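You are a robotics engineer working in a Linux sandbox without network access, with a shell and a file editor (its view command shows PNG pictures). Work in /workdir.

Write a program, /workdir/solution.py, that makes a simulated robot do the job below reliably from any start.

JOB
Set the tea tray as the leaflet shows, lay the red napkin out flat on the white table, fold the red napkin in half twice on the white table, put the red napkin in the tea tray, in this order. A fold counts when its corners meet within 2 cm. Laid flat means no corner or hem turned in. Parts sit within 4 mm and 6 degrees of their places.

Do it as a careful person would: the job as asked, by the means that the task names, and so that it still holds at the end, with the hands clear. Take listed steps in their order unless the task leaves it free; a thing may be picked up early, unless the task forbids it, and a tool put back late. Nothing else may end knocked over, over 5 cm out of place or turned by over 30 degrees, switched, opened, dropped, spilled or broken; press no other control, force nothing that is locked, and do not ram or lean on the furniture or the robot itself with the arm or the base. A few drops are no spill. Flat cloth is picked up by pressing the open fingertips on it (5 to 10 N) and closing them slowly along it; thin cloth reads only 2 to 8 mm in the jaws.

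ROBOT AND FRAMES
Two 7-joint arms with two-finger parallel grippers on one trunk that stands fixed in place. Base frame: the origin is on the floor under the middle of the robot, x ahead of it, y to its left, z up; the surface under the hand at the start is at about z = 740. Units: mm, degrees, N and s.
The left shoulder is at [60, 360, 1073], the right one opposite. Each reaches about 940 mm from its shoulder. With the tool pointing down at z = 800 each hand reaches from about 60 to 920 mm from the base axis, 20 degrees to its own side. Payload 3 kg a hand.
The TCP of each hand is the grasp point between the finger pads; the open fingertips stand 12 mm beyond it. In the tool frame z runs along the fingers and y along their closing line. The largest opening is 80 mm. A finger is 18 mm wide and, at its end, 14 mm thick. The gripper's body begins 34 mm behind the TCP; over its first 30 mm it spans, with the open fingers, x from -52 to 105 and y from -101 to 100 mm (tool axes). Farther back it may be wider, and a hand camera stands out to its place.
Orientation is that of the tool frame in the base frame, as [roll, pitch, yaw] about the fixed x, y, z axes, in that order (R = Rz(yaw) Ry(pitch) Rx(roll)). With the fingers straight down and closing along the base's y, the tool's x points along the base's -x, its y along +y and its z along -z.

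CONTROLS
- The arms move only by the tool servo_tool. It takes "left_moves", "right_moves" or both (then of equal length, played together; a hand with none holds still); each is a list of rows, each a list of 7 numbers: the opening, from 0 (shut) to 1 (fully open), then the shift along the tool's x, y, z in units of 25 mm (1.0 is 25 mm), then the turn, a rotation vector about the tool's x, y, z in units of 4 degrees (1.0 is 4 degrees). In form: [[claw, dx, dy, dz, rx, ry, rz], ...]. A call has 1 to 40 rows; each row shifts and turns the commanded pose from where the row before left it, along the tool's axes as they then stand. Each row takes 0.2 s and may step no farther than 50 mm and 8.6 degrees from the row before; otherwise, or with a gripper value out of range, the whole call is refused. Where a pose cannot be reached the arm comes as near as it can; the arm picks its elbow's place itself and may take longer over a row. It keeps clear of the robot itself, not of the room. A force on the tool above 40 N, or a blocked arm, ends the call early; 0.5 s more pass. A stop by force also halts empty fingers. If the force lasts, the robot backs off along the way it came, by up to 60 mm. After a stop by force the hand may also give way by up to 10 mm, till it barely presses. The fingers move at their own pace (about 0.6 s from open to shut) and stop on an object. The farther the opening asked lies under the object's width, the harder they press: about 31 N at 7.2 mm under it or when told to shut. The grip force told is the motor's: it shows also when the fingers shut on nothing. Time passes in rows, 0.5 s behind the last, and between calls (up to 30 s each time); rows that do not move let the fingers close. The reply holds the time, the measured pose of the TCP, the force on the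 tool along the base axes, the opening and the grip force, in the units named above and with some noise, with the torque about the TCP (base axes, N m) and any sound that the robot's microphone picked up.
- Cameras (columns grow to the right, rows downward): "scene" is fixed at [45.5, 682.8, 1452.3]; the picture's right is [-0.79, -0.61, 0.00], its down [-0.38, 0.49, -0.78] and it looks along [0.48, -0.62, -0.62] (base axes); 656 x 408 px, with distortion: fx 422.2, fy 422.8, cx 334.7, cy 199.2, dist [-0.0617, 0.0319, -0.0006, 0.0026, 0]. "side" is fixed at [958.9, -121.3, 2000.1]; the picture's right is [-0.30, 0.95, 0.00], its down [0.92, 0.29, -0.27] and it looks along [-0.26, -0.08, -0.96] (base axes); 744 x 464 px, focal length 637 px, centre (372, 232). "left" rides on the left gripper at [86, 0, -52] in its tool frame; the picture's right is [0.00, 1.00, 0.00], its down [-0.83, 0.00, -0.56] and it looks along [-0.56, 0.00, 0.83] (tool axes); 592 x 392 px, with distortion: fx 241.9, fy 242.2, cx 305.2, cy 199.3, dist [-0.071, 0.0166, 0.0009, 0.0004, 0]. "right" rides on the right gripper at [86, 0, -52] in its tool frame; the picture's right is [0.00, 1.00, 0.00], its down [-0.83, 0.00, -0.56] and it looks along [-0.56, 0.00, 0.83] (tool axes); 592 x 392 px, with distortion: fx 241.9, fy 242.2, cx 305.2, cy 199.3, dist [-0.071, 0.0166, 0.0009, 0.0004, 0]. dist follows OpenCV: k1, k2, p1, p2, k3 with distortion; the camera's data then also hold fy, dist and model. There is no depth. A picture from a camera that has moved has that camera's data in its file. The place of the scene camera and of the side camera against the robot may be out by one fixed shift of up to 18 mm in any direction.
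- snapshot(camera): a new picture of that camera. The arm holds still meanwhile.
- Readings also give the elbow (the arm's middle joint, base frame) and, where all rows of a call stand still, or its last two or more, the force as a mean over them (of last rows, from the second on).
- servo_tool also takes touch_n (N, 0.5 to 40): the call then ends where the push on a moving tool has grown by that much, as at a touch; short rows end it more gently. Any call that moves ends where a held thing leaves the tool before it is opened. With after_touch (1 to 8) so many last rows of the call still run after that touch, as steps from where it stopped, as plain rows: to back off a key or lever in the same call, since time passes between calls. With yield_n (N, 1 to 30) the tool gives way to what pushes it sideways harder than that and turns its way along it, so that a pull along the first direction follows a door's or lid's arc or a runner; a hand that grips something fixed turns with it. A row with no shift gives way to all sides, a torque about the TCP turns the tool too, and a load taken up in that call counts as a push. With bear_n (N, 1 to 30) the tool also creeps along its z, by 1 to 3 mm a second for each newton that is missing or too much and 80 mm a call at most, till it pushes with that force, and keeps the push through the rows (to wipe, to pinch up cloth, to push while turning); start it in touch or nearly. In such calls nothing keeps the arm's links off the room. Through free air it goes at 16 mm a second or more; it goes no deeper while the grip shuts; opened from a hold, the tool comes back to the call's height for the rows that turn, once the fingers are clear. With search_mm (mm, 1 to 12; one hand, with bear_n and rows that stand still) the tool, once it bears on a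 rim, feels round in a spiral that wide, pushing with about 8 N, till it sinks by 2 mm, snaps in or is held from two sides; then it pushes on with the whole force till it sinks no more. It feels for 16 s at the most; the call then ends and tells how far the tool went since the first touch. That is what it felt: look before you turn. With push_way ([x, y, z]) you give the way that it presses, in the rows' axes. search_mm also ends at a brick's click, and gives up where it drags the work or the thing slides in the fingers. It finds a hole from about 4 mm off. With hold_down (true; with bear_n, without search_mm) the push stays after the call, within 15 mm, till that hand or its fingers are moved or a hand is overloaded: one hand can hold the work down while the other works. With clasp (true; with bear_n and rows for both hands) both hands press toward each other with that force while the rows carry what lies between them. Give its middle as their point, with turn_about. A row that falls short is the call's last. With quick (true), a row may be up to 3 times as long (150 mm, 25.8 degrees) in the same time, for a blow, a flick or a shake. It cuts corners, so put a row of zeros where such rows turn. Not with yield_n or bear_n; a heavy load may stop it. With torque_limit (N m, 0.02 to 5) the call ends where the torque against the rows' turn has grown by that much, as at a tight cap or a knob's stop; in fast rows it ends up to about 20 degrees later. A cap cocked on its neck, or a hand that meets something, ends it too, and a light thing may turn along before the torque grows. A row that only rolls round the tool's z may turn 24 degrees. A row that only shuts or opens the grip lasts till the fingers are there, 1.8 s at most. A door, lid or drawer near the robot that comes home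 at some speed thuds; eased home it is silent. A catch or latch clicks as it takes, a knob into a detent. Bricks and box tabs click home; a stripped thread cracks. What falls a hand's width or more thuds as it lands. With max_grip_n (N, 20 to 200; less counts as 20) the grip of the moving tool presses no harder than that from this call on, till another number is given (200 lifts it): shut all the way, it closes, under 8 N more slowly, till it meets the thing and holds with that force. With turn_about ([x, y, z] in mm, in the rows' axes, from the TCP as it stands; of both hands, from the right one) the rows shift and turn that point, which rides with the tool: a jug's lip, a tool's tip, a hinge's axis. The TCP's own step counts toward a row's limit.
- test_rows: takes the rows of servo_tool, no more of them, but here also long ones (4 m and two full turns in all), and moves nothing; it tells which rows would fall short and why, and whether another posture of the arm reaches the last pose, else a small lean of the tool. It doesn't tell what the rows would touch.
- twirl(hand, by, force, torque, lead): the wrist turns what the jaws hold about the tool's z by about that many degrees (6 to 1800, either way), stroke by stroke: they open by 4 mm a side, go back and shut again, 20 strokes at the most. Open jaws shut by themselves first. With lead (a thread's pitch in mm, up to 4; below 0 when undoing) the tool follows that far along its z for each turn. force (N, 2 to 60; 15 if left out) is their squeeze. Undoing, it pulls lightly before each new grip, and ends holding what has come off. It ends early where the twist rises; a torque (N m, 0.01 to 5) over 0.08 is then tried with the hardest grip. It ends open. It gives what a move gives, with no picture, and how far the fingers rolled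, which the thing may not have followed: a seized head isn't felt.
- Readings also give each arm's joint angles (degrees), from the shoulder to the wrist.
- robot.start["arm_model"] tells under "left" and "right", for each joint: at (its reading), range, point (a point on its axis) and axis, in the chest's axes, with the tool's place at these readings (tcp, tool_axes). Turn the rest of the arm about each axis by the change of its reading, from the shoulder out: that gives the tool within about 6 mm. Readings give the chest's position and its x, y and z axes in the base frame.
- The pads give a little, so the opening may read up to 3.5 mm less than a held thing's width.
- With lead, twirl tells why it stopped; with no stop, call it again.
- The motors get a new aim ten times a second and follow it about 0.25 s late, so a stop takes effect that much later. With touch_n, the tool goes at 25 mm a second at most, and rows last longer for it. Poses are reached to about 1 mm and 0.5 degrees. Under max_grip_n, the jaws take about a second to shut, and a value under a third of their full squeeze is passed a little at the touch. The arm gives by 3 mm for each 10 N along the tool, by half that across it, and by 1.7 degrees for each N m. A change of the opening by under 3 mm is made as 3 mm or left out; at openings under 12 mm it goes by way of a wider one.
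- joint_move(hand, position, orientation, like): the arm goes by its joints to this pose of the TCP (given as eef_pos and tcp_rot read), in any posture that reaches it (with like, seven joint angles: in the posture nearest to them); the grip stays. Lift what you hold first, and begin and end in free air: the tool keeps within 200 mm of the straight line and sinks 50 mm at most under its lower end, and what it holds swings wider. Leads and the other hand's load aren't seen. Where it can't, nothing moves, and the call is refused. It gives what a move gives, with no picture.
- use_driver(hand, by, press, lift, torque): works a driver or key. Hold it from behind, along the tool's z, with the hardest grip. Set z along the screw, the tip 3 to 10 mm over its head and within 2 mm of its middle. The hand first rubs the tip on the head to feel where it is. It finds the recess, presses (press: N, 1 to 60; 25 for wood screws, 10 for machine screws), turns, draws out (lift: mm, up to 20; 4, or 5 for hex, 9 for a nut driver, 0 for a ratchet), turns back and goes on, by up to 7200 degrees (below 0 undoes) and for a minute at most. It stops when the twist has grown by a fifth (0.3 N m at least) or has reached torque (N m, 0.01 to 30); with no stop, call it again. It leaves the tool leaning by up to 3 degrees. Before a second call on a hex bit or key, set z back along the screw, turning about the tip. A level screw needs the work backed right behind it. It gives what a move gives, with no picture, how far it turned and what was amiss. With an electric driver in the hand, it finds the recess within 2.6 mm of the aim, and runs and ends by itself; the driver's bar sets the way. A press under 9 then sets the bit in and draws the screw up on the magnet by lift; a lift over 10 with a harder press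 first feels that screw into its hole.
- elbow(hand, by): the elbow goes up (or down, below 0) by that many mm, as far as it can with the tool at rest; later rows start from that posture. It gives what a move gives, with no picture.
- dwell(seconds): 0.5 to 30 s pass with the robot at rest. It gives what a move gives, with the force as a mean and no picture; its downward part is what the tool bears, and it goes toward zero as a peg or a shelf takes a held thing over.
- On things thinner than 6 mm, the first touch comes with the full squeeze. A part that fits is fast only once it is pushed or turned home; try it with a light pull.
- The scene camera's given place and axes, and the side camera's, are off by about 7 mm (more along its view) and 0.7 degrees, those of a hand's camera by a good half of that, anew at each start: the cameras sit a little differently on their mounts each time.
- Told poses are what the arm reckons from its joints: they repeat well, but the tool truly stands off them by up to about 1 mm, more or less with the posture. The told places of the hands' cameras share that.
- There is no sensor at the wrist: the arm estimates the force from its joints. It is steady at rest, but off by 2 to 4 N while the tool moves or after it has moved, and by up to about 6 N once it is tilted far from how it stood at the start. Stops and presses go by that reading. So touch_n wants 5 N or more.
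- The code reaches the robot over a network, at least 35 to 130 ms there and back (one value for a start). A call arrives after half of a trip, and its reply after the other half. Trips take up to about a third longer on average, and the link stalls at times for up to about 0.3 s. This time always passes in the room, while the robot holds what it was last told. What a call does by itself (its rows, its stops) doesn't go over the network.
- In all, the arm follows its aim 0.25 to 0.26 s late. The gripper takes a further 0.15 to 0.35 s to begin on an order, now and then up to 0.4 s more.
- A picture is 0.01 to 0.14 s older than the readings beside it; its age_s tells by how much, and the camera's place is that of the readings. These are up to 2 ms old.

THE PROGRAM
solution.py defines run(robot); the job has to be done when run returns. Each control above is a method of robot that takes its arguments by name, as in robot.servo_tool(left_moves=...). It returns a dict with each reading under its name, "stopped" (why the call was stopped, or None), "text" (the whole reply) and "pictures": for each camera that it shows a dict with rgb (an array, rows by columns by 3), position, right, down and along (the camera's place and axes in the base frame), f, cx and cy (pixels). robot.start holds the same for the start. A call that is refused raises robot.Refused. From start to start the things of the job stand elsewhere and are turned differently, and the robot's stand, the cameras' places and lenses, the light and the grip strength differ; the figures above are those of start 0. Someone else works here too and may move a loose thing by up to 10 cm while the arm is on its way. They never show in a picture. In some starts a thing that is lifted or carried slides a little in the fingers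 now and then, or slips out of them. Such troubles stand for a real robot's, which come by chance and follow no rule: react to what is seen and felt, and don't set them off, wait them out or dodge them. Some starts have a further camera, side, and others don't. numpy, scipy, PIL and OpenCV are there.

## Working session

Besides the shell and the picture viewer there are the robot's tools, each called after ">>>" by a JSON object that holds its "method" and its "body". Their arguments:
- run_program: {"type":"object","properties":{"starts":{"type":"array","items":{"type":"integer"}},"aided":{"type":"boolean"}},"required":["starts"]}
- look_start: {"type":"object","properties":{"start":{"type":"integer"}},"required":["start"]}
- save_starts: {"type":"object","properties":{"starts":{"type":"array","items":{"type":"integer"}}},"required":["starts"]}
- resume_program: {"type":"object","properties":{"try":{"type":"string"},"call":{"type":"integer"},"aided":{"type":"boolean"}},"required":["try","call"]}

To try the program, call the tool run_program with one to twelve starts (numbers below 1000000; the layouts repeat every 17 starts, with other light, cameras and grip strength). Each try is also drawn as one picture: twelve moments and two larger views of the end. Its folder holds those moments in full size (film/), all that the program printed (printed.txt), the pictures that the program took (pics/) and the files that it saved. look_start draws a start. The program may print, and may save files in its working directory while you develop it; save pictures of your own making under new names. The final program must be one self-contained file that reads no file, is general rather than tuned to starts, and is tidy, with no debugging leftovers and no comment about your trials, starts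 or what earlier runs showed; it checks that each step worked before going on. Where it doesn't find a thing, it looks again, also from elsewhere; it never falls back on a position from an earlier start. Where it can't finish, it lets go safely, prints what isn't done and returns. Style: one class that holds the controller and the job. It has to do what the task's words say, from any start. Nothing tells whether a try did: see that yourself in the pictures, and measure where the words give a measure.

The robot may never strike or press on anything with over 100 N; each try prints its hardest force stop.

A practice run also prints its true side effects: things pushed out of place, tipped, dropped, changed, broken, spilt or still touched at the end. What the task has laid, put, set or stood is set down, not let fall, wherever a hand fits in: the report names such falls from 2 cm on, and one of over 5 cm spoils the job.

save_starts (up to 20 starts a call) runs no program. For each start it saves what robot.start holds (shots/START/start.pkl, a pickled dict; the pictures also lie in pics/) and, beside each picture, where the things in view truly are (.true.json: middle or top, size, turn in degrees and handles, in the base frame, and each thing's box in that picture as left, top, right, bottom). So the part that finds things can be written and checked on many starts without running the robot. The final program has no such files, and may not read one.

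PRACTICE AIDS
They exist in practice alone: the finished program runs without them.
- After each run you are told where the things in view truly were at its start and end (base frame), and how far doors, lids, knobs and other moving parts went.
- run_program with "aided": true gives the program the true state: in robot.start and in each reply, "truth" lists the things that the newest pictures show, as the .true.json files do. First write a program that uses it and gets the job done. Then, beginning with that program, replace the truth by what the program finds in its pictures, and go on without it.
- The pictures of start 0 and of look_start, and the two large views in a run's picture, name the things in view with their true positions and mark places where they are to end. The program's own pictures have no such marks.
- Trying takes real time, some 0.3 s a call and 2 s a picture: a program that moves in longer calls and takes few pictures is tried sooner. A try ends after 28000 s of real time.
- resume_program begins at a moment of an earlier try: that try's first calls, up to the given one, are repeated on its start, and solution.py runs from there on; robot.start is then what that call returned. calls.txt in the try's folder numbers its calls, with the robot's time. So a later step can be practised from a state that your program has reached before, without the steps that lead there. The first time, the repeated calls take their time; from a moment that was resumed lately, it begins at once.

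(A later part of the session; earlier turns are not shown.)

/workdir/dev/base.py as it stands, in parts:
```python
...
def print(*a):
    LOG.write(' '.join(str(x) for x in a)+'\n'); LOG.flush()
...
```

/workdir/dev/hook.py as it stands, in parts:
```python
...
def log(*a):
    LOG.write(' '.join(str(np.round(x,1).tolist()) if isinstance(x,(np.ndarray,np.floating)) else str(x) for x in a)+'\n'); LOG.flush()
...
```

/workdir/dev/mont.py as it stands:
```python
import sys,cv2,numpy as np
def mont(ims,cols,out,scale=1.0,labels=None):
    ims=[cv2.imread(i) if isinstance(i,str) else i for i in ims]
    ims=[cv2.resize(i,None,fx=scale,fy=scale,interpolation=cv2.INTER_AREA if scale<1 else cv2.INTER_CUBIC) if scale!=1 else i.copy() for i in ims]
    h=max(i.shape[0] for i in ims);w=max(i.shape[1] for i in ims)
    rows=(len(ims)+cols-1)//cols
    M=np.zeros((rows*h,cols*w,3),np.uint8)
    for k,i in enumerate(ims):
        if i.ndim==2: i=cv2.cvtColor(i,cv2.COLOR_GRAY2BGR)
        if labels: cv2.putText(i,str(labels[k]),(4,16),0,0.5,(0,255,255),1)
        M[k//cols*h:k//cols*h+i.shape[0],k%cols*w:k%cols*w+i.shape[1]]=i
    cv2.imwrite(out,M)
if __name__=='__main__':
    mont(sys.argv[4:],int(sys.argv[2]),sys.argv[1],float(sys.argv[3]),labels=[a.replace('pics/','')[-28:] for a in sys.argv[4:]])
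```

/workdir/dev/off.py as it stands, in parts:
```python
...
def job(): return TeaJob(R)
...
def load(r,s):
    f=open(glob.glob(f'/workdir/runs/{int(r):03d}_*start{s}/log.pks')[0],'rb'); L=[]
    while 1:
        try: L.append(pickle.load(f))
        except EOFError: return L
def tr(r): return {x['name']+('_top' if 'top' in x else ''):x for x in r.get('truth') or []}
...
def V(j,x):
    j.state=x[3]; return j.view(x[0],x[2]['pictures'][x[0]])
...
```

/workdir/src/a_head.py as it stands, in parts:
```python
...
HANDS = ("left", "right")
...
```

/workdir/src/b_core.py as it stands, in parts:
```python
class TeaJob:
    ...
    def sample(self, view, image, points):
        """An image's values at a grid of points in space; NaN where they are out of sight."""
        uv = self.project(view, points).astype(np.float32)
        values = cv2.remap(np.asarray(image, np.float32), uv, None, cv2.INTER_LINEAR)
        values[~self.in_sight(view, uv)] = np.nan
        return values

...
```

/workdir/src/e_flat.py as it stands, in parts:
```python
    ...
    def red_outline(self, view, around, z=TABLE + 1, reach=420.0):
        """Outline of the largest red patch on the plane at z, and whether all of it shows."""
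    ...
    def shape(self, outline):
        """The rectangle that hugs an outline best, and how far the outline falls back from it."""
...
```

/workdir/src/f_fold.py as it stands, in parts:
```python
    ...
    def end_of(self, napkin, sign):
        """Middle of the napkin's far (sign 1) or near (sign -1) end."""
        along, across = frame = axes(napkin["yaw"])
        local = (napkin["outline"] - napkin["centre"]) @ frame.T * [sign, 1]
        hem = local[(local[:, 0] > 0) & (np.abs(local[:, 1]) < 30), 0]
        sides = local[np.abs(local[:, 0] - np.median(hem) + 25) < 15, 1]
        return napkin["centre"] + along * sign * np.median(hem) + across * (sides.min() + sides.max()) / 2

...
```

```bash
cd /workdir; cat src/c_tray.py src/d_parts.py
```

```text
    def edges(self, view, tint, points, outward, reach):
        """Near each point of an outline, where a tint falls off most sharply toward the outside.

        Gives the pixels, the directions across and the sharpness, which is 0 out of sight.
        """
        uv = self.project(view, points)
        along = unit(self.project(view, points + np.cross([0, 0, 1], outward)) - uv)
        across = along[:, ::-1] * [-1, 1]
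        steps = np.arange(-reach - 3, reach + 3.01, 0.25)
        spots = (uv[:, None] + steps[:, None] * across[:, None]).astype(np.float32)
        image = view["rgb"] @ np.float32(tint)
        values = sum(cv2.remap(image, spots + np.float32(k * along[:, None]), None, cv2.INTER_LINEAR)
                     for k in (-1, 0, 1)) / 3
        fall = -4 * gaussian_filter1d(values, 3, axis=1, order=1)
        rows, best = np.arange(len(uv)), 12 + fall[:, 12:-12].argmax(axis=1)
        before, peak, after = (fall[rows, best + k] for k in (-1, 0, 1))
        offset = steps[best] + np.clip((before - after) / (before - 2 * peak + after - 1e-9) / 8, -0.2, 0.2)
        found = self.in_sight(view, uv) & (peak >= before) & (peak >= after)
        return uv + offset[:, None] * across, across, peak * found

    # ------------------------------------------------ the tray and the table

    def on_tray(self, offset):
        return self.tray[:2] + np.asarray(offset, float) @ axes(self.tray[2])

    def spot_tray(self, view):
        """Rough place and turn of the tray: a wooden oblong with a rim of something else, or None."""
        wood = (view["warm"] > 0.12) & (view["yellow"] > 0.8 * view["warm"] - 0.03) & (view["yellow"] < 0.9)
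        seen = np.nan_to_num(self.plan(view, wood * 2.0 - 1, TABLE_BOX, TRAY_RIM, 4.0))
        cells = np.stack(np.meshgrid(*[np.arange(-260, 261, 4.0)] * 2, indexing="ij"), axis=-1)
        best, place = 0.9, None
        for yaw in range(-30, 31, 3):
            out = (np.abs(cells @ axes(yaw).T) - TRAY_HALF).max(axis=-1)
            inner, border = (out < 0) & (out > -40), (out > 0) & (out < 24)
            score = cv2.filter2D(seen, -1, np.float32(inner / inner.sum() - border / border.sum()),
                                 borderType=cv2.BORDER_CONSTANT)
            if score.max() > best:
                cell = np.array(np.unravel_index(score.argmax(), score.shape))
                best, place = score.max(), np.append(cell * 4.0 + TABLE_BOX[::2], yaw)
        return place

    def tray_rim(self, tray):
        """Points on the outside of the tray's rim, and the outward direction at each."""
        points, outward = [], []
        for k, sign in ((0, 1), (0, -1), (1, 1), (1, -1)):
            for shift in np.arange(18 - TRAY_HALF[1 - k], TRAY_HALF[1 - k] - 17, 8.0):
                points.append(np.roll([sign * TRAY_HALF[k], shift], k))
                outward.append(np.roll([sign, 0.0], k))
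        points, outward = np.array(points) @ axes(tray[2]) + tray[:2], np.array(outward) @ axes(tray[2])
        return np.insert(points, 2, TRAY_RIM, axis=1), np.insert(outward, 2, 0, axis=1)

    def fit_tray(self, views, move_tray=True, move_camera=False):
        """Fit the tray's place, the camera's mount, or both, to the rim; True if the rim fits."""
        hand = views[0]["hand"]
        start = np.concatenate([self.tray, self.mount[hand]])
        play = np.concatenate([np.full(3, 100 if move_tray else 1e-3),
                               np.repeat([3, 0.4], 3) if move_camera else np.full(6, 1e-3)])
        fit = start
        for reach in (14, 6, 3, 2):
            points, outward = self.tray_rim(fit[:3])
            found = []
            for view in views:
                pixels, across, sharpness = self.edges(view, (1, 0, -1), points, outward, reach)
                inside = np.sum((view["place"] - points) * outward, axis=1) < 0
                found.append((view, pixels, across, (sharpness > 0.025) & inside))

            def misses(values):
                rim = self.tray_rim(values[:3])[0]
                return np.concatenate([
                    np.sum((self.project(view, rim, values[3:]) - pixels) * across, axis=1)[good]
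                    for view, pixels, across, good in found] + [0.3 * (values - start) / play])

            fit = least_squares(misses, fit, loss="cauchy", f_scale=reach / 6).x
            self.mount[hand] = fit[3:]
        if np.sum(np.abs(misses(fit)[:-9]) < 0.7) < 40 * len(views):
            self.mount[hand] = start[3:]
            return False
        self.tray = fit[:3]
        return True

    def table_edge(self, view, inside, way):
        """Coordinate of the table's edge that lies from the point inside along an axis, or None."""
        way = np.array(way, float)
        aside = np.linspace(-150, 150, 31)[:, None] * np.abs(way[::-1])
        steps = np.arange(0, 400, 0.5)
        points = np.insert(inside + aside[:, None] + steps[:, None] * way, 2, TABLE, axis=2)
        light = self.sample(view, view["rgb"].min(axis=2), points)
        drop = np.median(np.nan_to_num(-gaussian_filter1d(light, 3, axis=1, order=1)), axis=0)
        return (inside + way * steps[drop.argmax()]) @ np.abs(way) if drop.max() > 0.008 else None
    def look_from(self, hand, offset, height, yaw, tilt):
        """A picture from a place over the tray."""
        self.fly(hand, at(self.on_tray(offset), TABLE + height), tool(yaw, tilt), 1.0, clear=TABLE + 150)
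        return self.look(hand)

    def follow_tray(self, view):
        """Take the tray's place from a view if it has moved; False if the tray does not show."""
        before = self.tray
        if before is None or not self.fit_tray([view]):
            self.tray = self.spot_tray(view)
            if self.tray is None or not self.fit_tray([view]):
                self.tray = before
                return False
        if before is not None and np.all(np.abs(self.tray - before) < [1.5, 1.5, 0.5]):
            self.tray = before
        return True

    def find_tray(self):
        """Look over the table from high up until the tray shows."""
        for x, y, yaw in ((560, -200, 0), (620, -320, 0), (480, -100, 0), (600, 0, -20), (500, -400, 20)):
            self.fly("right", np.array([x, y, TABLE + 360]), tool(yaw, 22), 1.0, clear=TABLE + 200)
            if self.follow_tray(self.look("right")):
                return
        raise RuntimeError("the tray cannot be found")

    def calibrate(self, hand, poses):
        """Set a hand's camera true on the tray's rim; gives the views that were taken for it."""
        for attempt in range(3):
            views = [self.look_from(hand, *pose) for pose in poses]
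            if self.fit_tray(views, move_tray=hand == "right", move_camera=True):
                return views
            self.park(hand)
            self.find_tray()
            self.park("right")
        raise RuntimeError("the tray's rim does not show clearly")

    def find_edge(self, hand, view, offset, way):
        """The table's edge, from a place beside the tray outward; looks closer if it does not show."""
        for step in range(4):
            edge = self.table_edge(view, self.on_tray(offset), way)
            if edge is not None:
                return edge
            view = self.look_from(hand, np.array(offset) + np.array(way) * 60 * step, 280, 0, 20)
        raise RuntimeError("the table's edge cannot be found")

    def survey(self):
        """Find the tray, the table's edges and the parts."""
        self.park("left")
        self.find_tray()
        views = self.calibrate("right", [((-20, -100), 170, -60, 15), ((-10, -70), 180, 0, 25),
                                         ((-10, -60), 180, 90, 20), ((-130, -140), 240, 0, 20),
                                         ((-130, 120), 240, 0, 20)])
        self.wall = self.find_edge("right", views[3], (0, -230), (0, -1))
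        self.near_edge = self.find_edge("right", views[4], (-160, 120), (-1, 0))
        self.note_parts(views[3:])


    # ------------------------------------------------------ seeing the parts

    def silhouette(self, view, name, foot):
        """Points on the outline of an upright part, from its foot, and the outward direction at each."""
        radii, heights = np.array(PARTS[name]["profile"], float).T
        levels = np.union1d(heights, np.arange(0, heights[-1], 4.0))
        radii = np.interp(levels, heights, radii)
        angles = np.radians(np.arange(0, 360, 4.0))
        outward = np.tile(np.stack([np.cos(angles), np.sin(angles), 0 * angles], axis=1), (len(levels), 1))
        points = outward * np.repeat(radii, len(angles))[:, None]
        points[:, 2] = np.repeat(levels, len(angles))
        rays = self.camera(view)[0] - foot - points
        passing = points[:, None, :2] + (rays[:, :2] / rays[:, 2:])[:, None] * (levels - points[:, 2:])[..., None]
        free = (np.linalg.norm(passing, axis=2) - radii).min(axis=1) > -0.1
        points, outward = points[free], outward[free]
        apart = np.unique(np.round(self.project(view, points + foot) / 2), axis=0, return_index=True)[1]
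        return points[apart], outward[apart]

    def likeness(self, view, name):
        """How well each pixel matches a part's colour: 1 fully, 0 not, -1 like a rival part."""
        warm, yellow = view["warm"], view["yellow"]
        blue = np.clip((-warm - yellow - 0.1) / 0.2, 0, 1)
        ochre = np.clip((yellow - 1.8 * warm) / 0.1, 0, 1) * (warm > 0.06) * (yellow > 0.2)
        if name == "tea glass":
            return np.clip((yellow - warm - 0.05) / 0.12, 0, 1) * (warm < 0.08) * (yellow > 0)
        if name == "tea infuser":
            grey = (np.abs(warm) < 0.15) & (np.abs(yellow - 0.1) < 0.25)
            light = view["rgb"].mean(axis=2)
            return np.clip((0.6 - light) / 0.35, 0, 1) * grey - np.maximum(blue, ochre) * (light > 0.2)
        return ochre if name == "milk jug" else blue

    def ground(self, point):
        """Height of the surface at a place, or None off the table's open part."""
        local = axes(self.tray[2]) @ (point[:2] - self.tray[:2])
        if point[0] < self.near_edge or local[0] > TRAY_HALF[0] + 10 or point[1] < self.wall:
            return None
        return TRAY_FLOOR if np.all(np.abs(local) < TRAY_HALF) else TABLE

    def spot_part(self, view, name, around, reach):
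        """Scores and feet of the places within reach at which the part's colour fills its outline best."""
        colour, (top_radius, height) = np.float32(self.likeness(view, name)), PARTS[name]["profile"][-1]
        for other, foot in self.feet.items():
            if other != name and (foot - view["place"]) @ view["axes"][2] > 80:
                outline = self.project(view, foot + self.silhouette(view, other, foot)[0])
                cv2.fillConvexPoly(colour, cv2.convexHull(np.int32(outline.round())), 0.0)
        shifts = np.stack(np.meshgrid(*[np.arange(-18, 19, 3.0)] * 2, [0.0]), axis=-1).reshape(-1, 1, 3)
        span = np.arange(-39 * (reach // 39), reach + 1, 39.0)
        spots = []
        for place in np.stack(np.meshgrid(around[0] + span, around[1] + span), axis=-1).reshape(-1, 2):
            if self.ground(place) is None:
                continue
            cell = at(place, self.ground(place))
            if np.sum(self.sample(view, colour, cell + 2 * shifts + [0, 0, height / 2]) > 0.5) < 3:
                continue
            points, outward = self.silhouette(view, name, cell)
            wall, beside, mouth = (
                self.sample(view, colour, cell + shifts + offsets)
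                for offsets in (points - 1.7 * outward, points + 3.5 * outward,
                                outward * top_radius * 0.6 + [0, 0, height]))
            wall, mouth = np.nan_to_num(wall).mean(axis=1), np.nan_to_num(mouth, nan=0.3).mean(axis=1)
            score = wall - 0.6 * mouth if name in ("sugar pot", "milk jug") else (wall + mouth) / 2
            score = score - np.nan_to_num(beside, nan=0.2).clip(0, 1).mean(axis=1)
            spots.append((score.max(), cell + shifts[score.argmax(), 0]))
        return sorted(spots, key=lambda spot: -spot[0])[:3]

    def fit_part(self, view, name, foot):
        """Fit an upright part's outline to the picture; gives its foot and the share that fits."""
        fit = np.append(foot[:2], 0.0)
        for reach in (6, 3, 2):
            points, outward = self.silhouette(view, name, at(fit, foot[2]))
            pixels, across, sharpness = self.edges(
                view, PARTS[name]["tint"], at(fit, foot[2]) + points, outward, reach)
            weight = np.clip(sharpness / 0.03, 0, 1)

            def misses(values):
                uv = self.project(view, at(values, foot[2]) + points + values[2] * outward)
                return np.append(np.sum((uv - pixels) * across, axis=1) * weight, 1.5 * values[2])

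            fit = least_squares(misses, fit, loss="cauchy", f_scale=reach / 4).x
        fitting = (np.abs(misses(fit)[:-1]) < weight) & (weight > 0.3)
        shown = self.in_sight(view, pixels).sum()
        return at(fit, foot[2]), fitting.sum() / max(shown, 0.7 * len(points))

    def find_part(self, views, name, around, reach):
        """The foot of a part that stands upright within reach of a place, or None."""
        best, found = 0.17, None
        for view in views:
            for score, foot in self.spot_part(view, name, around, reach):
                if score > best:
                    foot, share = self.fit_part(view, name, foot)
                    if share > 0.35 and score * share > best:
                        best, found = score * share, foot
        return found
```

```bash
cd /workdir; cat src/d_set.py src/e_flat.py
```

```text
    def note_parts(self, views, near_only=False):
        """Note where the loose parts stand in these views; gives the names of those that show."""
        shown = []
        for name in ("milk jug", "sugar pot", "sugar pot lid", "tea glass", "tea infuser"):
            if name not in self.done and (name in self.feet or not near_only):
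                around, reach = (self.feet[name], 160) if near_only else (self.tray, 520)
                foot = self.find_part(views, name, around, reach)
                if foot is not None:
                    self.feet[name] = foot
                    shown.append(name)
        return shown

    def search_part(self, name):
        """Look over the table from several places until a part shows."""
        self.feet.pop(name, None)
        for offset in ((-130, -140), (-130, 120), (-190, -260), (-190, 0), (-130, 260), (0, -130), (0, 100)):
            view = self.look_from("right", offset, 240, 0, 20)
            self.follow_tray(view)
            if name in self.note_parts([view]):
                return
        raise RuntimeError(f"the {name} cannot be found standing")

    # ------------------------------------------------------ setting the tray

    def seat(self, name):
        """Where a part's foot belongs: in its ring, or on the part that already stands there."""
        ring = PARTS[name]["ring"]
        return at(self.on_tray([ring, RING_ROW]) + self.off_ring.get(ring, 0.0), TABLE + PARTS[name]["seat"])

    def clearance(self, name, position, orientation):
        """Least distance from the open right hand to the wall, the tray's rim and the other parts."""
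        angles = np.radians(np.arange(0, 360, 20))
        circle = np.stack([np.cos(angles), np.sin(angles), 0 * angles], axis=1)
        points = [[position[0] + x, self.wall, position[2] + 60] for x in range(-150, 151, 15)]
        points += list(self.tray_rim(self.tray)[0] - [0, 0, 3])
        for other, foot in self.feet.items():
            if other != name:
                points += [p for radius, z in PARTS[other]["profile"] for p in foot + circle * radius + [0, 0, z]]
        local = ((np.array(points) - position) @ orientation)[:, None]
        outside = np.maximum(HAND_BOXES[:, 0] - local, local - HAND_BOXES[:, 1])
        return (np.linalg.norm(outside.clip(0), axis=2) + outside.max(axis=2).clip(max=0)).min()

    def grip_angles(self, name, failed):
        """The yaw and tilt at which the hand reaches a part and has room, away from yaws that failed."""
        usual, position = PARTS[name]["tilt"], self.feet[name] + [0, 0, PARTS[name]["grip"]]

        def worth(angles):
            pose = tool(*angles)
            strain = max(self.strain("right", position + [0, 0, up], pose) for up in (0, 60))
            return (min(self.clearance(name, position, pose), 14) - strain / 2
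                    - 12 * sum(abs(wrap(angles[0] - yaw, 180)) < 25 for yaw in failed)
                    - abs(angles[0]) / 20 - (angles[1] != usual) * (6 + angles[1] / 5))

        return max(((yaw, tilt) for yaw in range(-120, 121, 15) for tilt in (usual, 14, 25)), key=worth)

    def hover(self, name, failed):
        """Bring the open hand over a part, looking and following until it stands right below."""
        part = PARTS[name]
        for attempt in range(7):
            if name not in self.feet:
                self.search_part(name)
            foot, angles = self.feet[name], self.grip_angles(name, failed)
            self.fly("right", foot + [0, 0, max(part["profile"][-1][1] + 45, 105)], tool(*angles),
                     min(1.0, (part["width"] + 30) / 80), clear=TABLE + 150)
            if name not in self.note_parts([self.look("right")], near_only=True):
                del self.feet[name]
            elif np.linalg.norm(self.feet[name] - foot) < 12:
                return angles
        raise RuntimeError(f"the {name} does not show clearly")

    def holds(self, name):
        return abs(self.opening("right") - PARTS[name]["width"] + 1) < 6

    def release(self, name):
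        """Open the right hand and lift it clear of the parts."""
        self.held = None
        self.go("right", (None, None, min(1.0, (PARTS[name]["width"] + 24) / 80)), (None, None, None),
                (at(self.position("right"), TABLE + 160), None, None), least=[2, 2, 4], step=30)

    def take(self, name, pose):
        """Grip the part that stands below the hand; True if the jaws hold it."""
        grip = self.feet[name] + [0, 0, PARTS[name]["grip"]]
        above = self.feet[name] + [0, 0, PARTS[name]["profile"][-1][1] + 20]
        if (self.go("right", (at(grip, self.position("right")[2]), None, None), (above, pose, None), rest=0)
                and self.go("right", (grip, pose, None), step=5, touch_n=8)
                and self.reached("right", grip, pose)):
            self.go("right", (None, None, 0.0), rest=1)
            self.held = name
        return self.held is not None and self.holds(name)

    def way_round(self, name, start, goal):
        """A place to pass on the way so that a part carried low keeps off the others, or None."""
        others = np.array([foot[:2] for other, foot in self.feet.items() if other != name]).reshape(-1, 2)
        room = np.minimum(80, np.linalg.norm(others - np.array([start, goal])[:, None], axis=2).min(axis=0) - 1)
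        share = np.linspace(0, 1, 40)[:, None]
        places = [(start + goal) / 2] + [self.on_tray((x, y)) for x in range(-200, 61, 20)
                                         for y in range(-320, 301, 20)]
        for via in sorted(places, key=lambda p: np.linalg.norm(p - start) + np.linalg.norm(p - goal)):
            path = np.concatenate([start + share * (via - start), via + share * (goal - via)])
            if np.all(np.linalg.norm(path[:, None] - others, axis=2) > room):
                return via
        return None

    def carry(self, name, goal, pose):
        """Carry the held part low over the table to a place; True if it is still in the hand."""
        start, height = self.position("right")[:2], CARRY + PARTS[name]["grip"]
        via = self.way_round(name, start, goal)
        if via is None:
            via, height = (start + goal) / 2, height + 80
        self.go("right", (at(start, height), None, None), step=12, rest=0)
        if self.holds(name):
            self.go("right", (at(via, height), pose, None), (at(goal, height), None, None), step=18)
        return self.holds(name)

    def lower(self, name, foot):
        """Lower the held part until it rests; gives how far it stays above the foot's height."""
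        rest = foot + [0, 0, PARTS[name]["grip"]]
        self.go("right", (rest - [0, 0, 4], None, None), step=4, touch_n=6)
        self.feet[name] = foot
        return self.position("right")[2] - rest[2]

    def ease_in(self, name):
        """Lower the held part at its place, feeling round if it stops high; gives how high it stays."""
        for shift in ((0, 0), (2.5, 0), (-2.5, 0), (0, 2.5), (0, -2.5), (0, 0)):
            foot, here = self.seat(name) + at(shift, 0), self.position("right")
            level = foot[2] + PARTS[name]["grip"] + 11
            if here[2] < level:
                self.go("right", (at(here, level), None, None), (at(foot, level), None, None), step=5)
            high = self.lower(name, foot)
            if not 4.5 < high < 12:
                break
        return high

    def put_in(self, name):
        """Bring the held part in from the side and lower it; gives how high it stays, or None."""
        part = PARTS[name]
        pose, entry = tool(self.tray[2], part["tilt"]), TABLE + part["entry"] + part["grip"]
        beside = self.on_tray([part["ring"] - 20, RING_ROW + 95])
        if not self.carry(name, beside, pose):
            return None
        self.follow_tray(self.look("right"))
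        way = [(at(beside, entry), None, None), (at(self.seat(name), entry), pose, None)]
        if self.go("right", *way, step=15) and self.holds(name):
            high = self.ease_in(name)
            if -3 < high < 12:
                return high
        self.go("right", (at(self.position("right"), entry), None, None), way[0], step=15)
        return None

    def set_aside(self, name, tilt):
        """Stand the held part on a free place of the tray, where it can be gripped anew."""
        def room(place):
            return min([np.linalg.norm(foot - place) for other, foot in self.feet.items() if other != name] + [150])

        place = max((at(self.on_tray((x, y)), TRAY_FLOOR) for y in (20, 70, 120) for x in (-30, 30, -80)), key=room)
        if self.carry(name, place[:2], tool(0, tilt)):
            self.lower(name, place)

    def settle(self, name, high):
        """Whether a part that was put in is seen to sit; one that is askew is set down anew."""
        for attempt in range(4):
            view = self.look("right")
            self.follow_tray(view)
            foot, share = self.fit_part(view, name, self.seat(name))
            if share < 0.3:
                break
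            if high <= 4.5 and np.linalg.norm(foot - self.seat(name)) < 3.5:
                self.off_ring.setdefault(PARTS[name]["ring"], (foot - self.seat(name))[:2])
                return True
            if attempt < 3:
                self.feet[name] = foot
                if self.take(name, tool(self.tray[2], PARTS[name]["tilt"])):
                    high = self.ease_in(name)
                self.release(name)
        return False

    def set_part(self, name):
        """Take a part to its place, again and again until it is seen to sit there."""
        failed = []
        for attempt in range(7):
            yaw, tilt = self.hover(name, failed)
            taken = self.take(name, tool(yaw, tilt))
            failed = [] if taken else failed + [yaw]
            high = self.put_in(name) if taken and tilt == PARTS[name]["tilt"] else None
            if high is None and self.held and self.holds(name):
                self.set_aside(name, tilt)
            self.release(name)
            if high is not None and self.settle(name, high):
                self.done.append(name)
                return
        raise RuntimeError(f"the {name} does not sit in its place")

    # ----------------------------------------------------- seeing the napkin

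    def red_outline(self, view, around, z=TABLE + 1, reach=420.0):
        """Outline of the largest red patch on the plane at z, and whether all of it shows."""
        box = (around[0] - reach, around[0] + reach, around[1] - reach, around[1] + reach)
        score = self.plan(view, view["warm"] - 0.8 * view["yellow"], box, z, 1.5)
        red = cv2.morphologyEx((score > 0.27).astype(np.uint8), cv2.MORPH_OPEN, np.ones((3, 3)))
        patches = cv2.findContours(red, cv2.RETR_EXTERNAL, cv2.CHAIN_APPROX_NONE)[0]
        patch = max(patches, key=cv2.contourArea, default=None)
        if patch is None or cv2.contourArea(patch) < 800:
            return None, False
        cells = patch[:, 0, ::-1]
        unseen = cv2.dilate(np.isnan(score).astype(np.uint8), np.ones((5, 5)), borderValue=1)
        return cells * 1.5 + [box[0], box[2]], not unseen[cells[:, 0], cells[:, 1]].any()

    def shape(self, outline):
        """The rectangle that hugs an outline best, and how far the outline falls back from it."""
        def gaps(yaw):
            local = outline @ axes(yaw).T
            return np.minimum(local - local.min(axis=0), local.max(axis=0) - local).min(axis=1)

        yaw = max(np.arange(-45, 45, 0.5), key=lambda a: np.exp(-gaps(a) / 5).sum())
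        local = outline @ axes(yaw).T
        low, high = local.min(axis=0), local.max(axis=0)
        box = np.array([low, [low[0], high[1]], high, [high[0], low[1]]]) @ axes(yaw)
        outward = np.array([[-1, -1], [-1, 1], [1, 1], [1, -1]])
        return {"outline": outline, "yaw": yaw, "centre": box.mean(axis=0), "size": high - low,
                "gaps": gaps(yaw), "area": cv2.contourArea(outline.astype(np.float32)),
                "corners": outline[np.argmax(local @ outward.T, axis=0)]}

    def see_napkin(self, hand, around, yaw=0.0):
        """Look at the napkin from above, from other places too until all of it shows."""
        for attempt in range(5):
            self.fly(hand, at(around - 25 * axes(yaw)[0], TABLE + 335 + 25 * attempt), tool(yaw, 10), 1.0)
            outline, whole = self.red_outline(self.look(hand), around)
            if whole:
                return self.shape(outline)
            if outline is None:
                around = around + [(-120, 0), (120, -200), (0, 400), (0, -200), (0, 0)][attempt]
            else:
                around = (outline.min(axis=0) + outline.max(axis=0)) / 2
        raise RuntimeError("the napkin cannot be found")

    # ------------------------------------------------------- laying it flat

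    def work_spot(self):
        """Middle of the free part of the table beside the tray."""
        return np.array([self.near_edge + NAPKIN / 2 + 52,
                         (self.tray[1] + TRAY_HALF[1] + self.left_edge) / 2])

    def slide(self, hand, start, goal, spin):
        """Rest the open fingertips on the napkin and slide it over the table."""
        self.fly(hand, at(start, TOUCH + 25), tool(-spin / 2), 0.8)
        self.go(hand, (at(start, TOUCH + 4), None, None), rest=0)
        count = int(max(3, np.linalg.norm(goal - start) / 12, abs(spin) / 4))
        self.go(hand, (None, None, None), (at(goal, self.position(hand)[2]), tool(spin / 2), None),
                least=[5, count], rest=1, bear_n=5)
        self.go(hand, (at(self.position(hand), TOUCH + 50), None, None), rest=0)

    def turned_in(self, napkin, round_number):
        """The place on the outline where the cloth is turned in most and the way out, or None."""
        outline, gaps = napkin["outline"], gaussian_filter1d(napkin["gaps"], 6, mode="wrap")
        lack = NAPKIN - napkin["size"]
        if gaps.max() > max(20, lack.max() / 2):
            i = int(gaps.argmax())
            along = unit(outline[(i + 20) % len(outline)] - outline[i - 20])
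            out = np.array([along[1], -along[0]])
            return outline[i], out * np.sign(out @ (outline[i] - napkin["centre"]))
        if lack.max() < 20:
            return None
        k = int(lack.argmax())
        out = axes(napkin["yaw"])[k] * (1 if round_number // 3 % 2 else -1)
        aside = np.array([out[1], -out[0]]) * (round_number % 3 - 1) * 100
        aim = napkin["centre"] + out * napkin["size"][k] / 2 + aside
        return outline[np.linalg.norm(outline - aim, axis=1).argmin()], out

    def brush(self, spot, out):
        """Roll a fold outward with the fingertips just above the table."""
        far = np.linalg.norm(spot - SHOULDER["left"]) > 740
        yaw = wrap(heading(out), 180, -20)
        pose = tool(yaw, -12 * np.sign(axes(yaw)[0] @ (spot - SHOULDER["left"])) if far else 0)
        height = TOUCH + (5.5 if far else 4.0)
        start, end = spot - out * 45, spot + out * 20
        self.fly("left", at(start, height + 25), pose, 0.4)
        self.go("left", (at(start, height), None, None), (at(end, height), None, None),
                (at(end + out * 8, height + 40), None, None), step=12, rest=0)

    def lay_flat(self, napkin):
        """Brush out whatever is turned in until the napkin is a full square on the work spot."""
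        home = self.work_spot()
        for round_number in range(40):
            fold = self.turned_in(napkin, round_number)
            goal = home - (fold[1] * 20 if fold else 0)
            off = np.linalg.norm(napkin["centre"] - goal)
            if off > (45 if fold else 15) or abs(napkin["yaw"]) > (12 if fold else 4):
                self.slide("left", napkin["centre"], goal, -napkin["yaw"])
            elif fold:
                self.brush(*fold)
            else:
                self.pat("left", napkin, napkin["corners"], TABLE + 1)
                return napkin
            napkin = self.see_napkin("left", home)
        raise RuntimeError("the napkin does not lie flat")
```

```bash
cd /workdir; cat dev/hook.py dev/nap_dev.py dev/e40.py; cat dev/ed.py dev/ov.py dev/st.py dev/off.py dev/pk.py
```

```text
import pickle, time
LOG=open('log.txt','w')
def log(*a):
    LOG.write(' '.join(str(np.round(x,1).tolist()) if isinstance(x,(np.ndarray,np.floating)) else str(x) for x in a)+'\n'); LOG.flush()
GLASS={(531,30):0,(505,-33):1,(459,-109):2,(481,-27):3,(372,-89):4,(466,-47):5,(416,10):6,(322,116):7,(434,-35):8,(511,-114):9,(419,82):10,(480,73):11,(501,-24):12,(483,23):13,(481,67):14,(387,93):15,(406,2):16}
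class Spy:
    def __init__(s,r): s.r=r; s.start=r.start; s.Refused=r.Refused; s.T={}; s.pics=[]; s.last=r.start; s.note(r.start); s.n=0; s.tag=''
    def note(s,r):
        for x in r.get('truth') or []: s.T[x['name']+('_top' if 'top' in x else '')]=x
    def __getattr__(s,k):
        def call(**kw):
            r=getattr(s.r,k)(**kw); s.n+=1
            import sys; f=sys._getframe(1); chain=[]
            while f and len(chain)<5: chain.append(f.f_code.co_name); f=f.f_back
            chain=[c for c in chain if c not in('move','go','look','fly','run','<module>','_run_code')]
            if k=='snapshot':
                s.note(r); s.pics.append((kw['camera'],'/'.join(chain)+s.tag,r,{a:b for a,b in s.last.items() if a!='pictures'}))
                with open('log.pks','ab') as o: pickle.dump(s.pics[-1],o)
                log(f'  #{s.n} snap',kw['camera'],len(s.pics)-1,'/'.join(chain))
            elif k=='servo_tool':
                s.last=r
                for h in('left','right'):
                    if h+'_moves' in kw: log(f"  #{s.n} [{r['clock']:.0f}] {'/'.join(chain[:2])} {h} n={len(kw[h+'_moves'])} {r[h+'_eef_pos']} {r[h+'_tcp_rot']} F {r[h+'_contact_force']} open {r[h+'_opening']}",'STOP '+r['stopped'][:110] if r['stopped'] else '')
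                ex=[l[:200] for l in r['text'].split('\n') if not l.startswith(('left_','right_','left joints','right joints','clock','chest','head','stop'))]
                if ex: log('     TEXT',ex)
            elif k in('joint_move','elbow'):
                s.last=r; h=kw['hand']; log(f"  #{s.n} [{r['clock']:.0f}] {k} {'/'.join(chain[:2])} {h} {r[h+'_eef_pos']} {r[h+'_tcp_rot']} J {r[h+'_joint angles']}",'STOP '+r['stopped'][:110] if r['stopped'] else '')
            return r
        return call
import json
class Dev(TeaJob):
    def aided(s): return bool(s.robot.T)
    def see_napkin(s,hand,around,yaw=0.0):
        n=super().see_napkin(hand,around,yaw); s.short(n); return n
    def first_fold(s,n):
        s.G=0; super().first_fold(n); s.G=1
    def tent(s):
        s.robot.tag=' tent'; s.robot.snapshot(camera='left'); s.robot.snapshot(camera='right'); s.robot.tag=''
    def rel(s,hand,tag):
        s.robot.tag=' '+tag; s.robot.snapshot(camera=hand); s.robot.tag=''
        if s.aided():
            C=np.array(s.robot.T['red napkin']['own_corners']); L=(C-s.position(hand))@s.orientation(hand)
            log('T',tag,hand,'open',s.opening(hand),'lean %.0f'%np.degrees(np.arcsin(s.orientation(hand)[0,2])),' '.join('(%d,%d,%d)'%(l[0],l[1],12-l[2]) for l in L if np.linalg.norm(l)<130))
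    def has_cloth(s,h):
        r=super().has_cloth(h); x=''
        if getattr(s,'G',1): s.rel(h,'scooped')
        log('H',h,s.opening(h),x,'' if r else 'EMPTY'); return r
    def short(s,n):
        x=''
        if 'red napkin' in s.robot.T:
            t=s.robot.T['red napkin']; C=np.array(t['own_corners']); x=str(C[1,:2].astype(int))+' '.join('(%d,%d,%d)'%tuple(c) for c in (C-[*C[1,:2],740]))+f" top {t['top_z']} max {np.linalg.norm(C[:,None]-C,axis=2).max():.0f}"
        log('N',f"c{np.round(n['centre']-s.tray[:2])} yaw {n['yaw']} size {n['size'].round()} gap {n['gaps'].max():.0f} area {n['area']/310**2:.2f} |",x)
    def tf(s,name):
        t=s.robot.T.get(name); return np.array(t['centre'][:2]+[t['foot_top_z'][0]],float) if t else np.full(3,np.nan)
    def hover(s,name,f):
        p=super().hover(name,f); log('P hover',name,s.feet[name],'err',s.feet[name]-s.tf(name),p,'clear %.0f'%s.clearance(name,s.feet[name]+[0,0,PARTS[name]['grip']],tool(*p))); return p
    def take(s,name,p):
        r=super().take(name,p)
        if not r: log('P TAKE FAILED',name)
        return r
    def carry(s,name,*a):
        r=super().carry(name,*a)
        if not r: log('P CARRY FAILED',name)
        return r
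    def set_aside(s,name,t): log('P ASIDE',name); return super().set_aside(name,t)
    def second_fold(s,hand,strip):
        s.C=[]; s.keep(); super().second_fold(hand,strip); s.keep(); log('F2 drawn %.1f depth %.1f n %d'%s.dbg[:3],'goal',s.dbg[3],'ends',s.end_of(strip,-1),s.end_of(strip,1))
    def keep(s):
        if s.aided(): log('C',np.array(s.robot.T['red napkin']['own_corners'],int).tolist())
    def search_part(s,name): log('P SEARCH',name); return super().search_part(name)
    def lower(s,name,foot):
        r=super().lower(name,foot)
        if r>4.5: log('P HIGH',name,'%.1f'%r)
        return r
    def settle(s,name,high):
        n=s.robot.n; r=super().settle(name,high); t=s.robot.T.get('tea tray')
        log('P sits',name,r,'high %.1f'%high,'RETAKEN'*(s.robot.n>n+1),'off',s.off_ring.get(PARTS[name]['ring']),*(('true',s.tf(name)-[t['centre'][0]+PARTS[name]['ring'],t['centre'][1]-129,740+PARTS[name]['seat']],s.robot.T[name]['tilt']) if t and name in s.robot.T else ())); return r
    def note(s,tag):
        t=s.robot.T.get('tea tray')
        log('S',tag,s.robot.n,'tray',s.tray,t and t['centre'],'edges',np.array([s.near_edge or np.nan,s.left_edge or np.nan,s.wall])-s.tray[[0,1,1]],'mount',s.mount['right'],s.mount['left'])
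        pickle.dump({k:v for k,v in s.__dict__.items() if k not in('robot','state')},open(f'state_{s.robot.n}.pk','wb'))
    def restore(s,*paths):
        s.robot.snapshot(camera='scene'); t=np.array(s.robot.T["white table_top"]["top"][:2])-[50,93]
        D=min((pickle.load(open('/workdir/runs/'+p+'.pk','rb')) for p in paths),key=lambda d:np.linalg.norm(d['tray'][:2]-t))
        s.__dict__.update(D); s.claw={h:min(1,s.opening(h)/80) for h in HANDS}
    def auto(s,run,tag):
        import glob
        s.robot.snapshot(camera='scene'); here=np.array([s.position(h) for h in HANDS]); best=None
        t=np.array(s.robot.T["white table_top"]["top"][:2])-[50,93]; clock=s.robot.start['clock']
        for d in glob.glob(f'/workdir/runs/{run:03d}_*'):
            for l in open(d+'/log.txt'):
                if l.startswith('S '+tag):
                    k=int(l.split(' tray')[0].split()[-1]); D=pickle.load(open(f'{d}/state_{k}.pk','rb'))
                    e=np.linalg.norm(D['tray'][:2]-t)+abs(json.load(open(glob.glob(d+'/pics/*scene.json')[0]))['f']-s.fx())*100
                    if best is None or e<best[0]: best=(e,D,d)
        s.__dict__.update(best[1]); s.claw={h:min(1,s.opening(h)/80) for h in HANDS}; log('S restored',best[2][-8:],best[0])
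    def fx(s): return s.robot.pics[0][2]['pictures']['scene']['f']
    def now(s,tag,cam='scene'):
        s.robot.snapshot(camera=cam); t=s.robot.T['red napkin']; C=np.array(t['own_corners']); log('C',tag,C.astype(int).tolist(),t['top_z'],'max %.0f'%np.linalg.norm(C[:,None]-C,axis=2).max()); return C
def counter():
    import os
    for i in range(1000):
        try: os.close(os.open(f'/workdir/dev/cnt/{i}',os.O_CREAT|os.O_EXCL)); return i
        except FileExistsError: pass
def run(robot):
    s=Dev(Spy(robot))
    try:
        for f,tag in((s.set_tray,'set'),(s.lay_out,'flat'),(s.fold_once,'fold1'),(s.fold_twice,'fold2'),(s.put_away,'end')):
            f(); s.note(tag)
    except RuntimeError as e: log('S FAILED',e)
def sub(path, old, new):
    path='/workdir/'+path; s=open(path).read(); assert s.count(old)==1,(path,old,s.count(old)); open(path,'w').write(s.replace(old,new))
def between(path, a, b, new):
    path='/workdir/'+path; s=open(path).read(); i=s.index(a); j=s.index(b,i) if b else len(s); open(path,'w').write(s[:i]+new+s[j:])
import sys,glob,re,numpy as np
for d in sorted(sum([glob.glob(f'/workdir/runs/{int(r):03d}_*') for r in sys.argv[1:]],[])):
    t=open(d+'/log.txt').read()
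    m=re.search(r'^S flat \d+ tray \[(\S+),.*?\] \[(\S+),.*?edges \[(\S+),',t,re.M); c=re.search(r'^C (\[\[.*\]\])',t,re.M)
    if not(m and c): continue
    e=float(m[2])-274; em=float(m[1])+float(m[3]); C=np.array(eval(c[1])); f=re.search(r'^F2 drawn (\S+) depth (\S+).*ends \[(\S+),.*\] \[(\S+),',t,re.M); h=re.search(r'^T scooped (\w)\w+ open (\S+) lean (\S+)',t,re.M)
    print(d[-11:],'edge err %.1f'%(em-e),'over c1 %d c2 %d'%(e-C[1,0],e-C[2,0]),'z',C[1,2]-740,C[2,2]-740,'far',e+309-C[0,0],f and 'meas %.1f seen %.1f'%(em-float(f[4])+312.5,em-float(f[3])),h and h.groups(),f and f.groups()[:2])
import sys,glob,re
def f(l): return re.sub(r'.*size \[(\S+), (\S+)\] gap (\d+).*\] ?(\(.*) top (\d+).* max (\d+)',r'\1x\2 g\3 \4 t\5 m\6',re.sub(r'\[ *([\d.]+)\. +([\d.]+)\. *\]',r'[\1, \2]',l.strip())).replace('.0','')
for d in sorted(glob.glob(f'/workdir/runs/{int(sys.argv[1]):03d}_*'),key=lambda d:int(d.split('start')[-1])):
    L=[l for l in open(d+'/log.txt') if re.match(r'(S|N|F2|P|H|T) ',l)]
    print(d.split('start')[-1], [l.strip()[2:40] for l in L if re.search('FAILED|ASIDE|SEARCH|sits.*False|HIGH|RETAKEN|EMPTY|OVER',l)],' '.join(l.strip()[2:].replace('left','L').replace('right','R') for l in L if l[0]=='H'))
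    for k,l in enumerate(L):
        N=[x for x in L[:k] if x[0]=='N']
        if l.startswith('S fold1'): print('  f1',l.split()[2],f(N[-1]))
        if l.startswith('S fold2'): print('  f2',l.split()[2],f(N[-1]),'pre',N[-2].split()[-1],[x[3:24] for x in L[:k] if x[0]=='F'][-1])
        if l.startswith('S end'): print('  end',N[-1].split(' yaw')[0][3:],f(N[-1]),'pre',N[-2].split()[-1],'tip',N[-3].split()[-1])
        if l.startswith('T scooped') and len(sys.argv)>2: print('    ',l.strip()[10:])
"""offline access to the job class"""
import glob,pickle,numpy as np,cv2,sys
sys.path.insert(0,'/workdir/dev')
from mont import mont
src=''.join(open(f).read() for f in sorted(glob.glob('/workdir/src/[a-g]_*.py')))
exec(compile(src,'src','exec'),globals())
class R: start={}
def job(): return TeaJob(R)
def old(s): return pickle.load(open(f'/workdir/runs/006_start{s}/log.pkl','rb'))
def load(r,s):
    f=open(glob.glob(f'/workdir/runs/{int(r):03d}_*start{s}/log.pks')[0],'rb'); L=[]
    while 1:
        try: L.append(pickle.load(f))
        except EOFError: return L
def tr(r): return {x['name']+('_top' if 'top' in x else ''):x for x in r.get('truth') or []}
def show(v): return np.clip(v['rgb'][:,:,::-1]*220,0,255).astype(np.uint8).copy()
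OLD=(17,18,19,20,24,26,28,31)
np.set_printoptions(precision=1,suppress=True,linewidth=200)
def V(j,x):
    j.state=x[3]; return j.view(x[0],x[2]['pictures'][x[0]])
_C={}
def cal(s):
    L=old(s); j=job(); T={}
    for x in L[:9]: T.update(tr(x[2]))
    j.tray=np.array(T['tea tray']['centre'][:2]+[0.]); g=lambda tag:[V(j,x) for x in L if x[1]==tag and x[0]=='right']
    j.fit_tray(g('survey')+g('over')+g('tray'),True,True); return j,L,T
def foot(x): return np.array(x['centre'][:2]+[x['foot_top_z'][0]],float)
import sys,pickle,glob,cv2,numpy as np
sys.path.insert(0,'/workdir/dev')
from mont import mont
def load(a):
    r,s=a.split('_'); f=open(glob.glob(f'/workdir/runs/{int(r):03d}_*start{s}/log.pks')[0],'rb'); L=[]
    while 1:
        try: L.append(pickle.load(f))
        except EOFError: return L
if __name__=='__main__':
    # pk.py run_start[,..] cols scale  sel(cam or tag substring or index list) [crop x0,x1,y0,y1]
    ims=[];lab=[]
    for a in sys.argv[1].split(','):
        L=load(a); sel=sys.argv[4]
        if sel[0].isdigit() or sel[0]=='-': ids=[i%len(L) for p in sel.split(',') for i in (range(*map(int,p.split(':'))) if ':' in p else [int(p)])]
        else: ids=[i for i,x in enumerate(L) if sel in x[0]+' '+x[1]]
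        for i in ids:
            c,t,r,l=L[i]; im=r['pictures'][c]['rgb'][:,:,::-1].copy()
            if len(sys.argv)>5: x0,x1,y0,y1=map(int,sys.argv[5].split(',')); im=im[y0:y1,x0:x1].copy()
            im=np.clip(im*(220/np.percentile(im,99)),0,255).astype(np.uint8)
            ims.append(im); lab.append(f'{a.split("_")[1]}:{i} {t[-22:]}')
    mont(ims,int(sys.argv[2]),'/workdir/v/a.png',float(sys.argv[3]),lab); print(len(ims))
```

```bash
cd /workdir; ls runs | tail -40 | tr '\n' ' '; python3 dev/ov.py 69 72; cat > dev/edge1.py <<'E'
from off import *
import re
for d in sorted(glob.glob('/workdir/runs/069_*')+glob.glob('/workdir/runs/072_*')):
    r,s=d.split('/')[-1].split('_')[0],d.split('start')[-1]
    t=open(d+'/log.txt').read(); m=re.search(r'^S flat (\d+)',t,re.M)
    if not m: continue
    D=pickle.load(open(f'{d}/state_{m[1]}.pk','rb')); j=job(); j.__dict__.update(D)
    L=load(r,s); T={}
    for x in L[:9]: T.update(tr(x[2]))
    e=T['tea tray']['centre'][0]-274
    out=[]
    for i,x in enumerate(L):
        if x[0] in HANDS and 'hang_over' in x[1] and 'fold_twice' in x[1]:
            v=V(j,x); n=j.shape(j.red_outline(v,np.array([e+150,j.tray[1]+285]))[0]); C=np.array(tr(x[2])['red napkin']['own_corners'])
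            es=[]
            for side in(-1,1):
                aside=np.linspace(95,150,12)*side+n['centre'][1]; steps=np.arange(-30,30,.25)
                P=np.stack(np.broadcast_arrays(e-steps[None],aside[:,None],740.),-1)
                light=j.sample(v,v['rgb'].min(axis=2),P)
                drop=np.median(np.nan_to_num(-gaussian_filter1d(light,6,axis=1,order=1)),axis=0); es.append(-steps[drop.argmax()])
            out=[x[0],np.array(es),'far err',j.end_of(n,1)[0]-(C[0,0]+C[3,0])/2,'cam',v['place'][0]-e]
    print(r,s,'old %.1f'%(j.near_edge-e),*out,j.mount['left'])
E
cd dev; python3 edge1.py
```

```text
062_start41 062_start42 062_start43 062_start44 062_start45 063_start40 063_start41 063_start43 063_start45 064_start40 065_start45 066_start40 067_start45 068_start41 069_start34 069_start35 069_start36 069_start37 069_start38 069_start39 069_start40 069_start41 069_start42 069_start43 069_start44 069_start45 070_start42 071_start38 072_start55 072_start56 072_start57 072_start58 072_start59 072_start60 072_start61 072_start63 072_start64 072_start65 072_start66 072_start67 069_start34 edge err -2.6 over c1 9 c2 15 z 2 -9 far 9.0 meas 17.9 seen 17.4 ('l', '2.6', '20') ('18.0', '32.4')
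069_start37 edge err -2.3 over c1 17 c2 21 z -2 -13 far 18.0 meas 26.0 seen 22.5 ('l', '2.0', '32') ('15.0', '38.6')
069_start38 edge err -0.6 over c1 9 c2 16 z 2 -7 far 10.0 meas 19.1 seen 20.1 ('r', '2.2', '20') ('14.8', '30.4')
069_start40 edge err -3.7 over c1 12 c2 17 z 1 -8 far 13.0 meas 17.0 seen 16.5 ('r', '2.4', '20') ('19.5', '33.5')
069_start41 edge err -1.0 over c1 16 c2 19 z -2 -13 far 18.0 meas 25.4 seen 23.4 ('r', '2.5', '28') ('7.5', '30.1')
069_start42 edge err -1.6 over c1 12 c2 16 z 2 -9 far 14.0 meas 17.7 seen 18.9 ('r', '2.2', '20') ('13.5', '28.5')
072_start55 edge err -2.6 over c1 16 c2 22 z -2 -15 far 17.0 meas 22.2 seen 21.0 ('r', '1.9', '32') ('22.5', '46.0')
072_start56 edge err -3.8 over c1 22 c2 12 z -5 -27 far 22.0 meas 25.1 seen 14.4 ('r', '1.9', '32') ('19.5', '44.3')
072_start57 edge err -3.9 over c1 19 c2 19 z -4 -20 far 20.0 meas 23.0 seen 15.0 ('r', '1.7', '32') ('3.3', '27.1')
072_start58 edge err 0.6 over c1 14 c2 20 z 0 -10 far 15.0 meas 23.2 seen 22.7 ('r', '2.3', '28') ('12.0', '34.5')
072_start59 edge err 1.2 over c1 13 c2 19 z 1 -9 far 13.0 meas 23.6 seen 23.1 ('r', '2.4', '32') ('13.5', '37.6')
072_start60 edge err 1.2 over c1 16 c2 19 z 0 -10 far 13.0 meas 22.3 seen 19.5 ('l', '2.3', '32') ('13.5', '37.0')
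072_start61 edge err -3.6 over c1 15 c2 19 z -2 -13 far 16.0 meas 22.5 seen 22.0 ('l', '2.7', '32') ('13.5', '37.1')
072_start63 edge err -4.5 over c1 18 c2 21 z -5 -16 far 19.0 meas 23.6 seen 14.1 ('r', '1.7', '32') ('28.5', '52.6')
072_start64 edge err -1.7 over c1 15 c2 19 z -1 -11 far 14.0 meas 22.4 seen 22.7 ('l', '2.4', '32') ('13.5', '37.1')
072_start65 edge err 2.3 over c1 14 c2 17 z 1 -10 far 14.0 None ('l', '80.0', '31') None
072_start66 edge err -0.9 over c1 15 c2 20 z 0 -11 far 17.0 meas 22.7 seen 22.2 ('r', '2.2', '32') ('13.5', '37.2')
072_start67 edge err -1.6 over c1 15 c2 20 z 0 -11 far 18.0 meas 24.9 seen 21.4 ('r', '2.7', '32') ('15.0', '39.7')
069 34 old -2.6 left [-3.  -4.5] far err -3.5 cam 38.39999999999998 [ 1.  -3.1 -0.4  0.1 -0.8 -0.3]
069 35 old -2.3 left [-3. -4.] far err -5.0 cam 19.0 [-2.7  0.4  3.6  0.2 -0.1  0.3]
069 37 old -2.3 left [-3.2 -4.2] far err -3.455019937141742 cam 26.19999999999999 [-1.4 -2.5  3.7  0.7 -0.2  0.4]
069 38 old -0.6 right [-1.2 -1.5] far err -3.3448702288204686 cam 38.30000000000001 [ 2.9 -4.3  0.5  0.   0.4  0.4]
069 39 old -3.8 right [-1.8 -2. ] far err -1.4161557766624355 cam 6.100000000000023 [ 1.8 -0.7  2.9  0.   0.7 -0. ]
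069 40 old -3.7 right [-1.2  0.2] far err -1.5 cam 35.19999999999999 [-6.2 -4.7 -3.3 -0.4 -0.7 -0.2]
069 41 old 0.1 right [-1.5 -2. ] far err -0.6200883161058073 cam 30.600000000000023 [-2.1 -2.8 -7.5  0.2  0.   0.5]
069 42 old -1.7 right [-0.2 -0.5] far err 1.5289821397375363 cam 36.39999999999998 [ 1.2  1.3 -5.6  0.2 -0.3  0.1]
069 43 old -1.7 left [-2.8 -2.5] far err -4.5 cam 15.899999999999977 [-3.6  3.   8.9  0.   0.4 -0.1]
069 45 old -4.5 left [-5.  -6.2] far err -7.1396080447150325 cam 19.100000000000023 [-6.7 -0.9  4.2 -0.1 -1.3  0.3]
072 55 old -2.6 right [-1.2 -1.5] far err -0.8501116729657952 cam 28.100000000000023 [-9.1 -3.9 -1.6  0.4 -1.  -0.4]
072 56 old -3.7 right [-0.5 -0.2] far err 0.5047169942906748 cam 28.600000000000023 [-6.5 -3.2  7.1  0.3 -1.8 -0.1]
072 57 old -3.9 right [-0.5 -0.2] far err 0.04366853007593363 cam 28.899999999999977 [-4.6 -4.9 -6.7 -0.2 -0.9  0.2]
072 58 old 0.5 right [-0.5 -1. ] far err 0.1492807796546458 cam 33.5 [ 0.9 -0.6  1.1  0.4 -0.8 -0.2]
072 59 old 1.2 right [-0.8 -1.2] far err -2.5 cam 32.69999999999999 [ 1.8 -1.7  5.4 -0.5 -0.1 -0.2]
072 60 old 1.2 left [ 0.5 -0.5] far err 0.05229378654564698 cam 35.69999999999999 [ 1.   2.4  2.6  0.3  0.2 -0. ]
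072 61 old -3.6 left [-4.2 -5.2] far err -2.468276581848386 cam 29.69999999999999 [-5.3 -0.8 -2.7  0.  -0.9 -0.1]
072 63 old -4.4 right [-0.5 -1.5] far err -1.1135436636917575 cam 26.899999999999977 [-4.1 -3.5 -4.8  0.  -0.   0.2]
072 64 old -1.7 left [-2.5 -3.8] far err -1.980907013376168 cam 31.899999999999977 [-2.   0.8 -2.3  0.1 -1.3 -0.3]
072 65 old 2.4 left [1.8 0.2] far err 1.5234371224709093 cam 36.30000000000001 [ 8.8  0.6 -8.3  0.5 -0.1  0.2]
072 66 old -0.9 right [-1.  -2.2] far err -1.0 cam 32.30000000000001 [-3.  -1.4  5.8  0.3  0.1  0.2]
072 67 old -1.5 right [-1.5 -2.5] far err -2.5 cam 31.899999999999977 [-2.9 -2.3  3.7 -0.1 -0.2  0.1]
```

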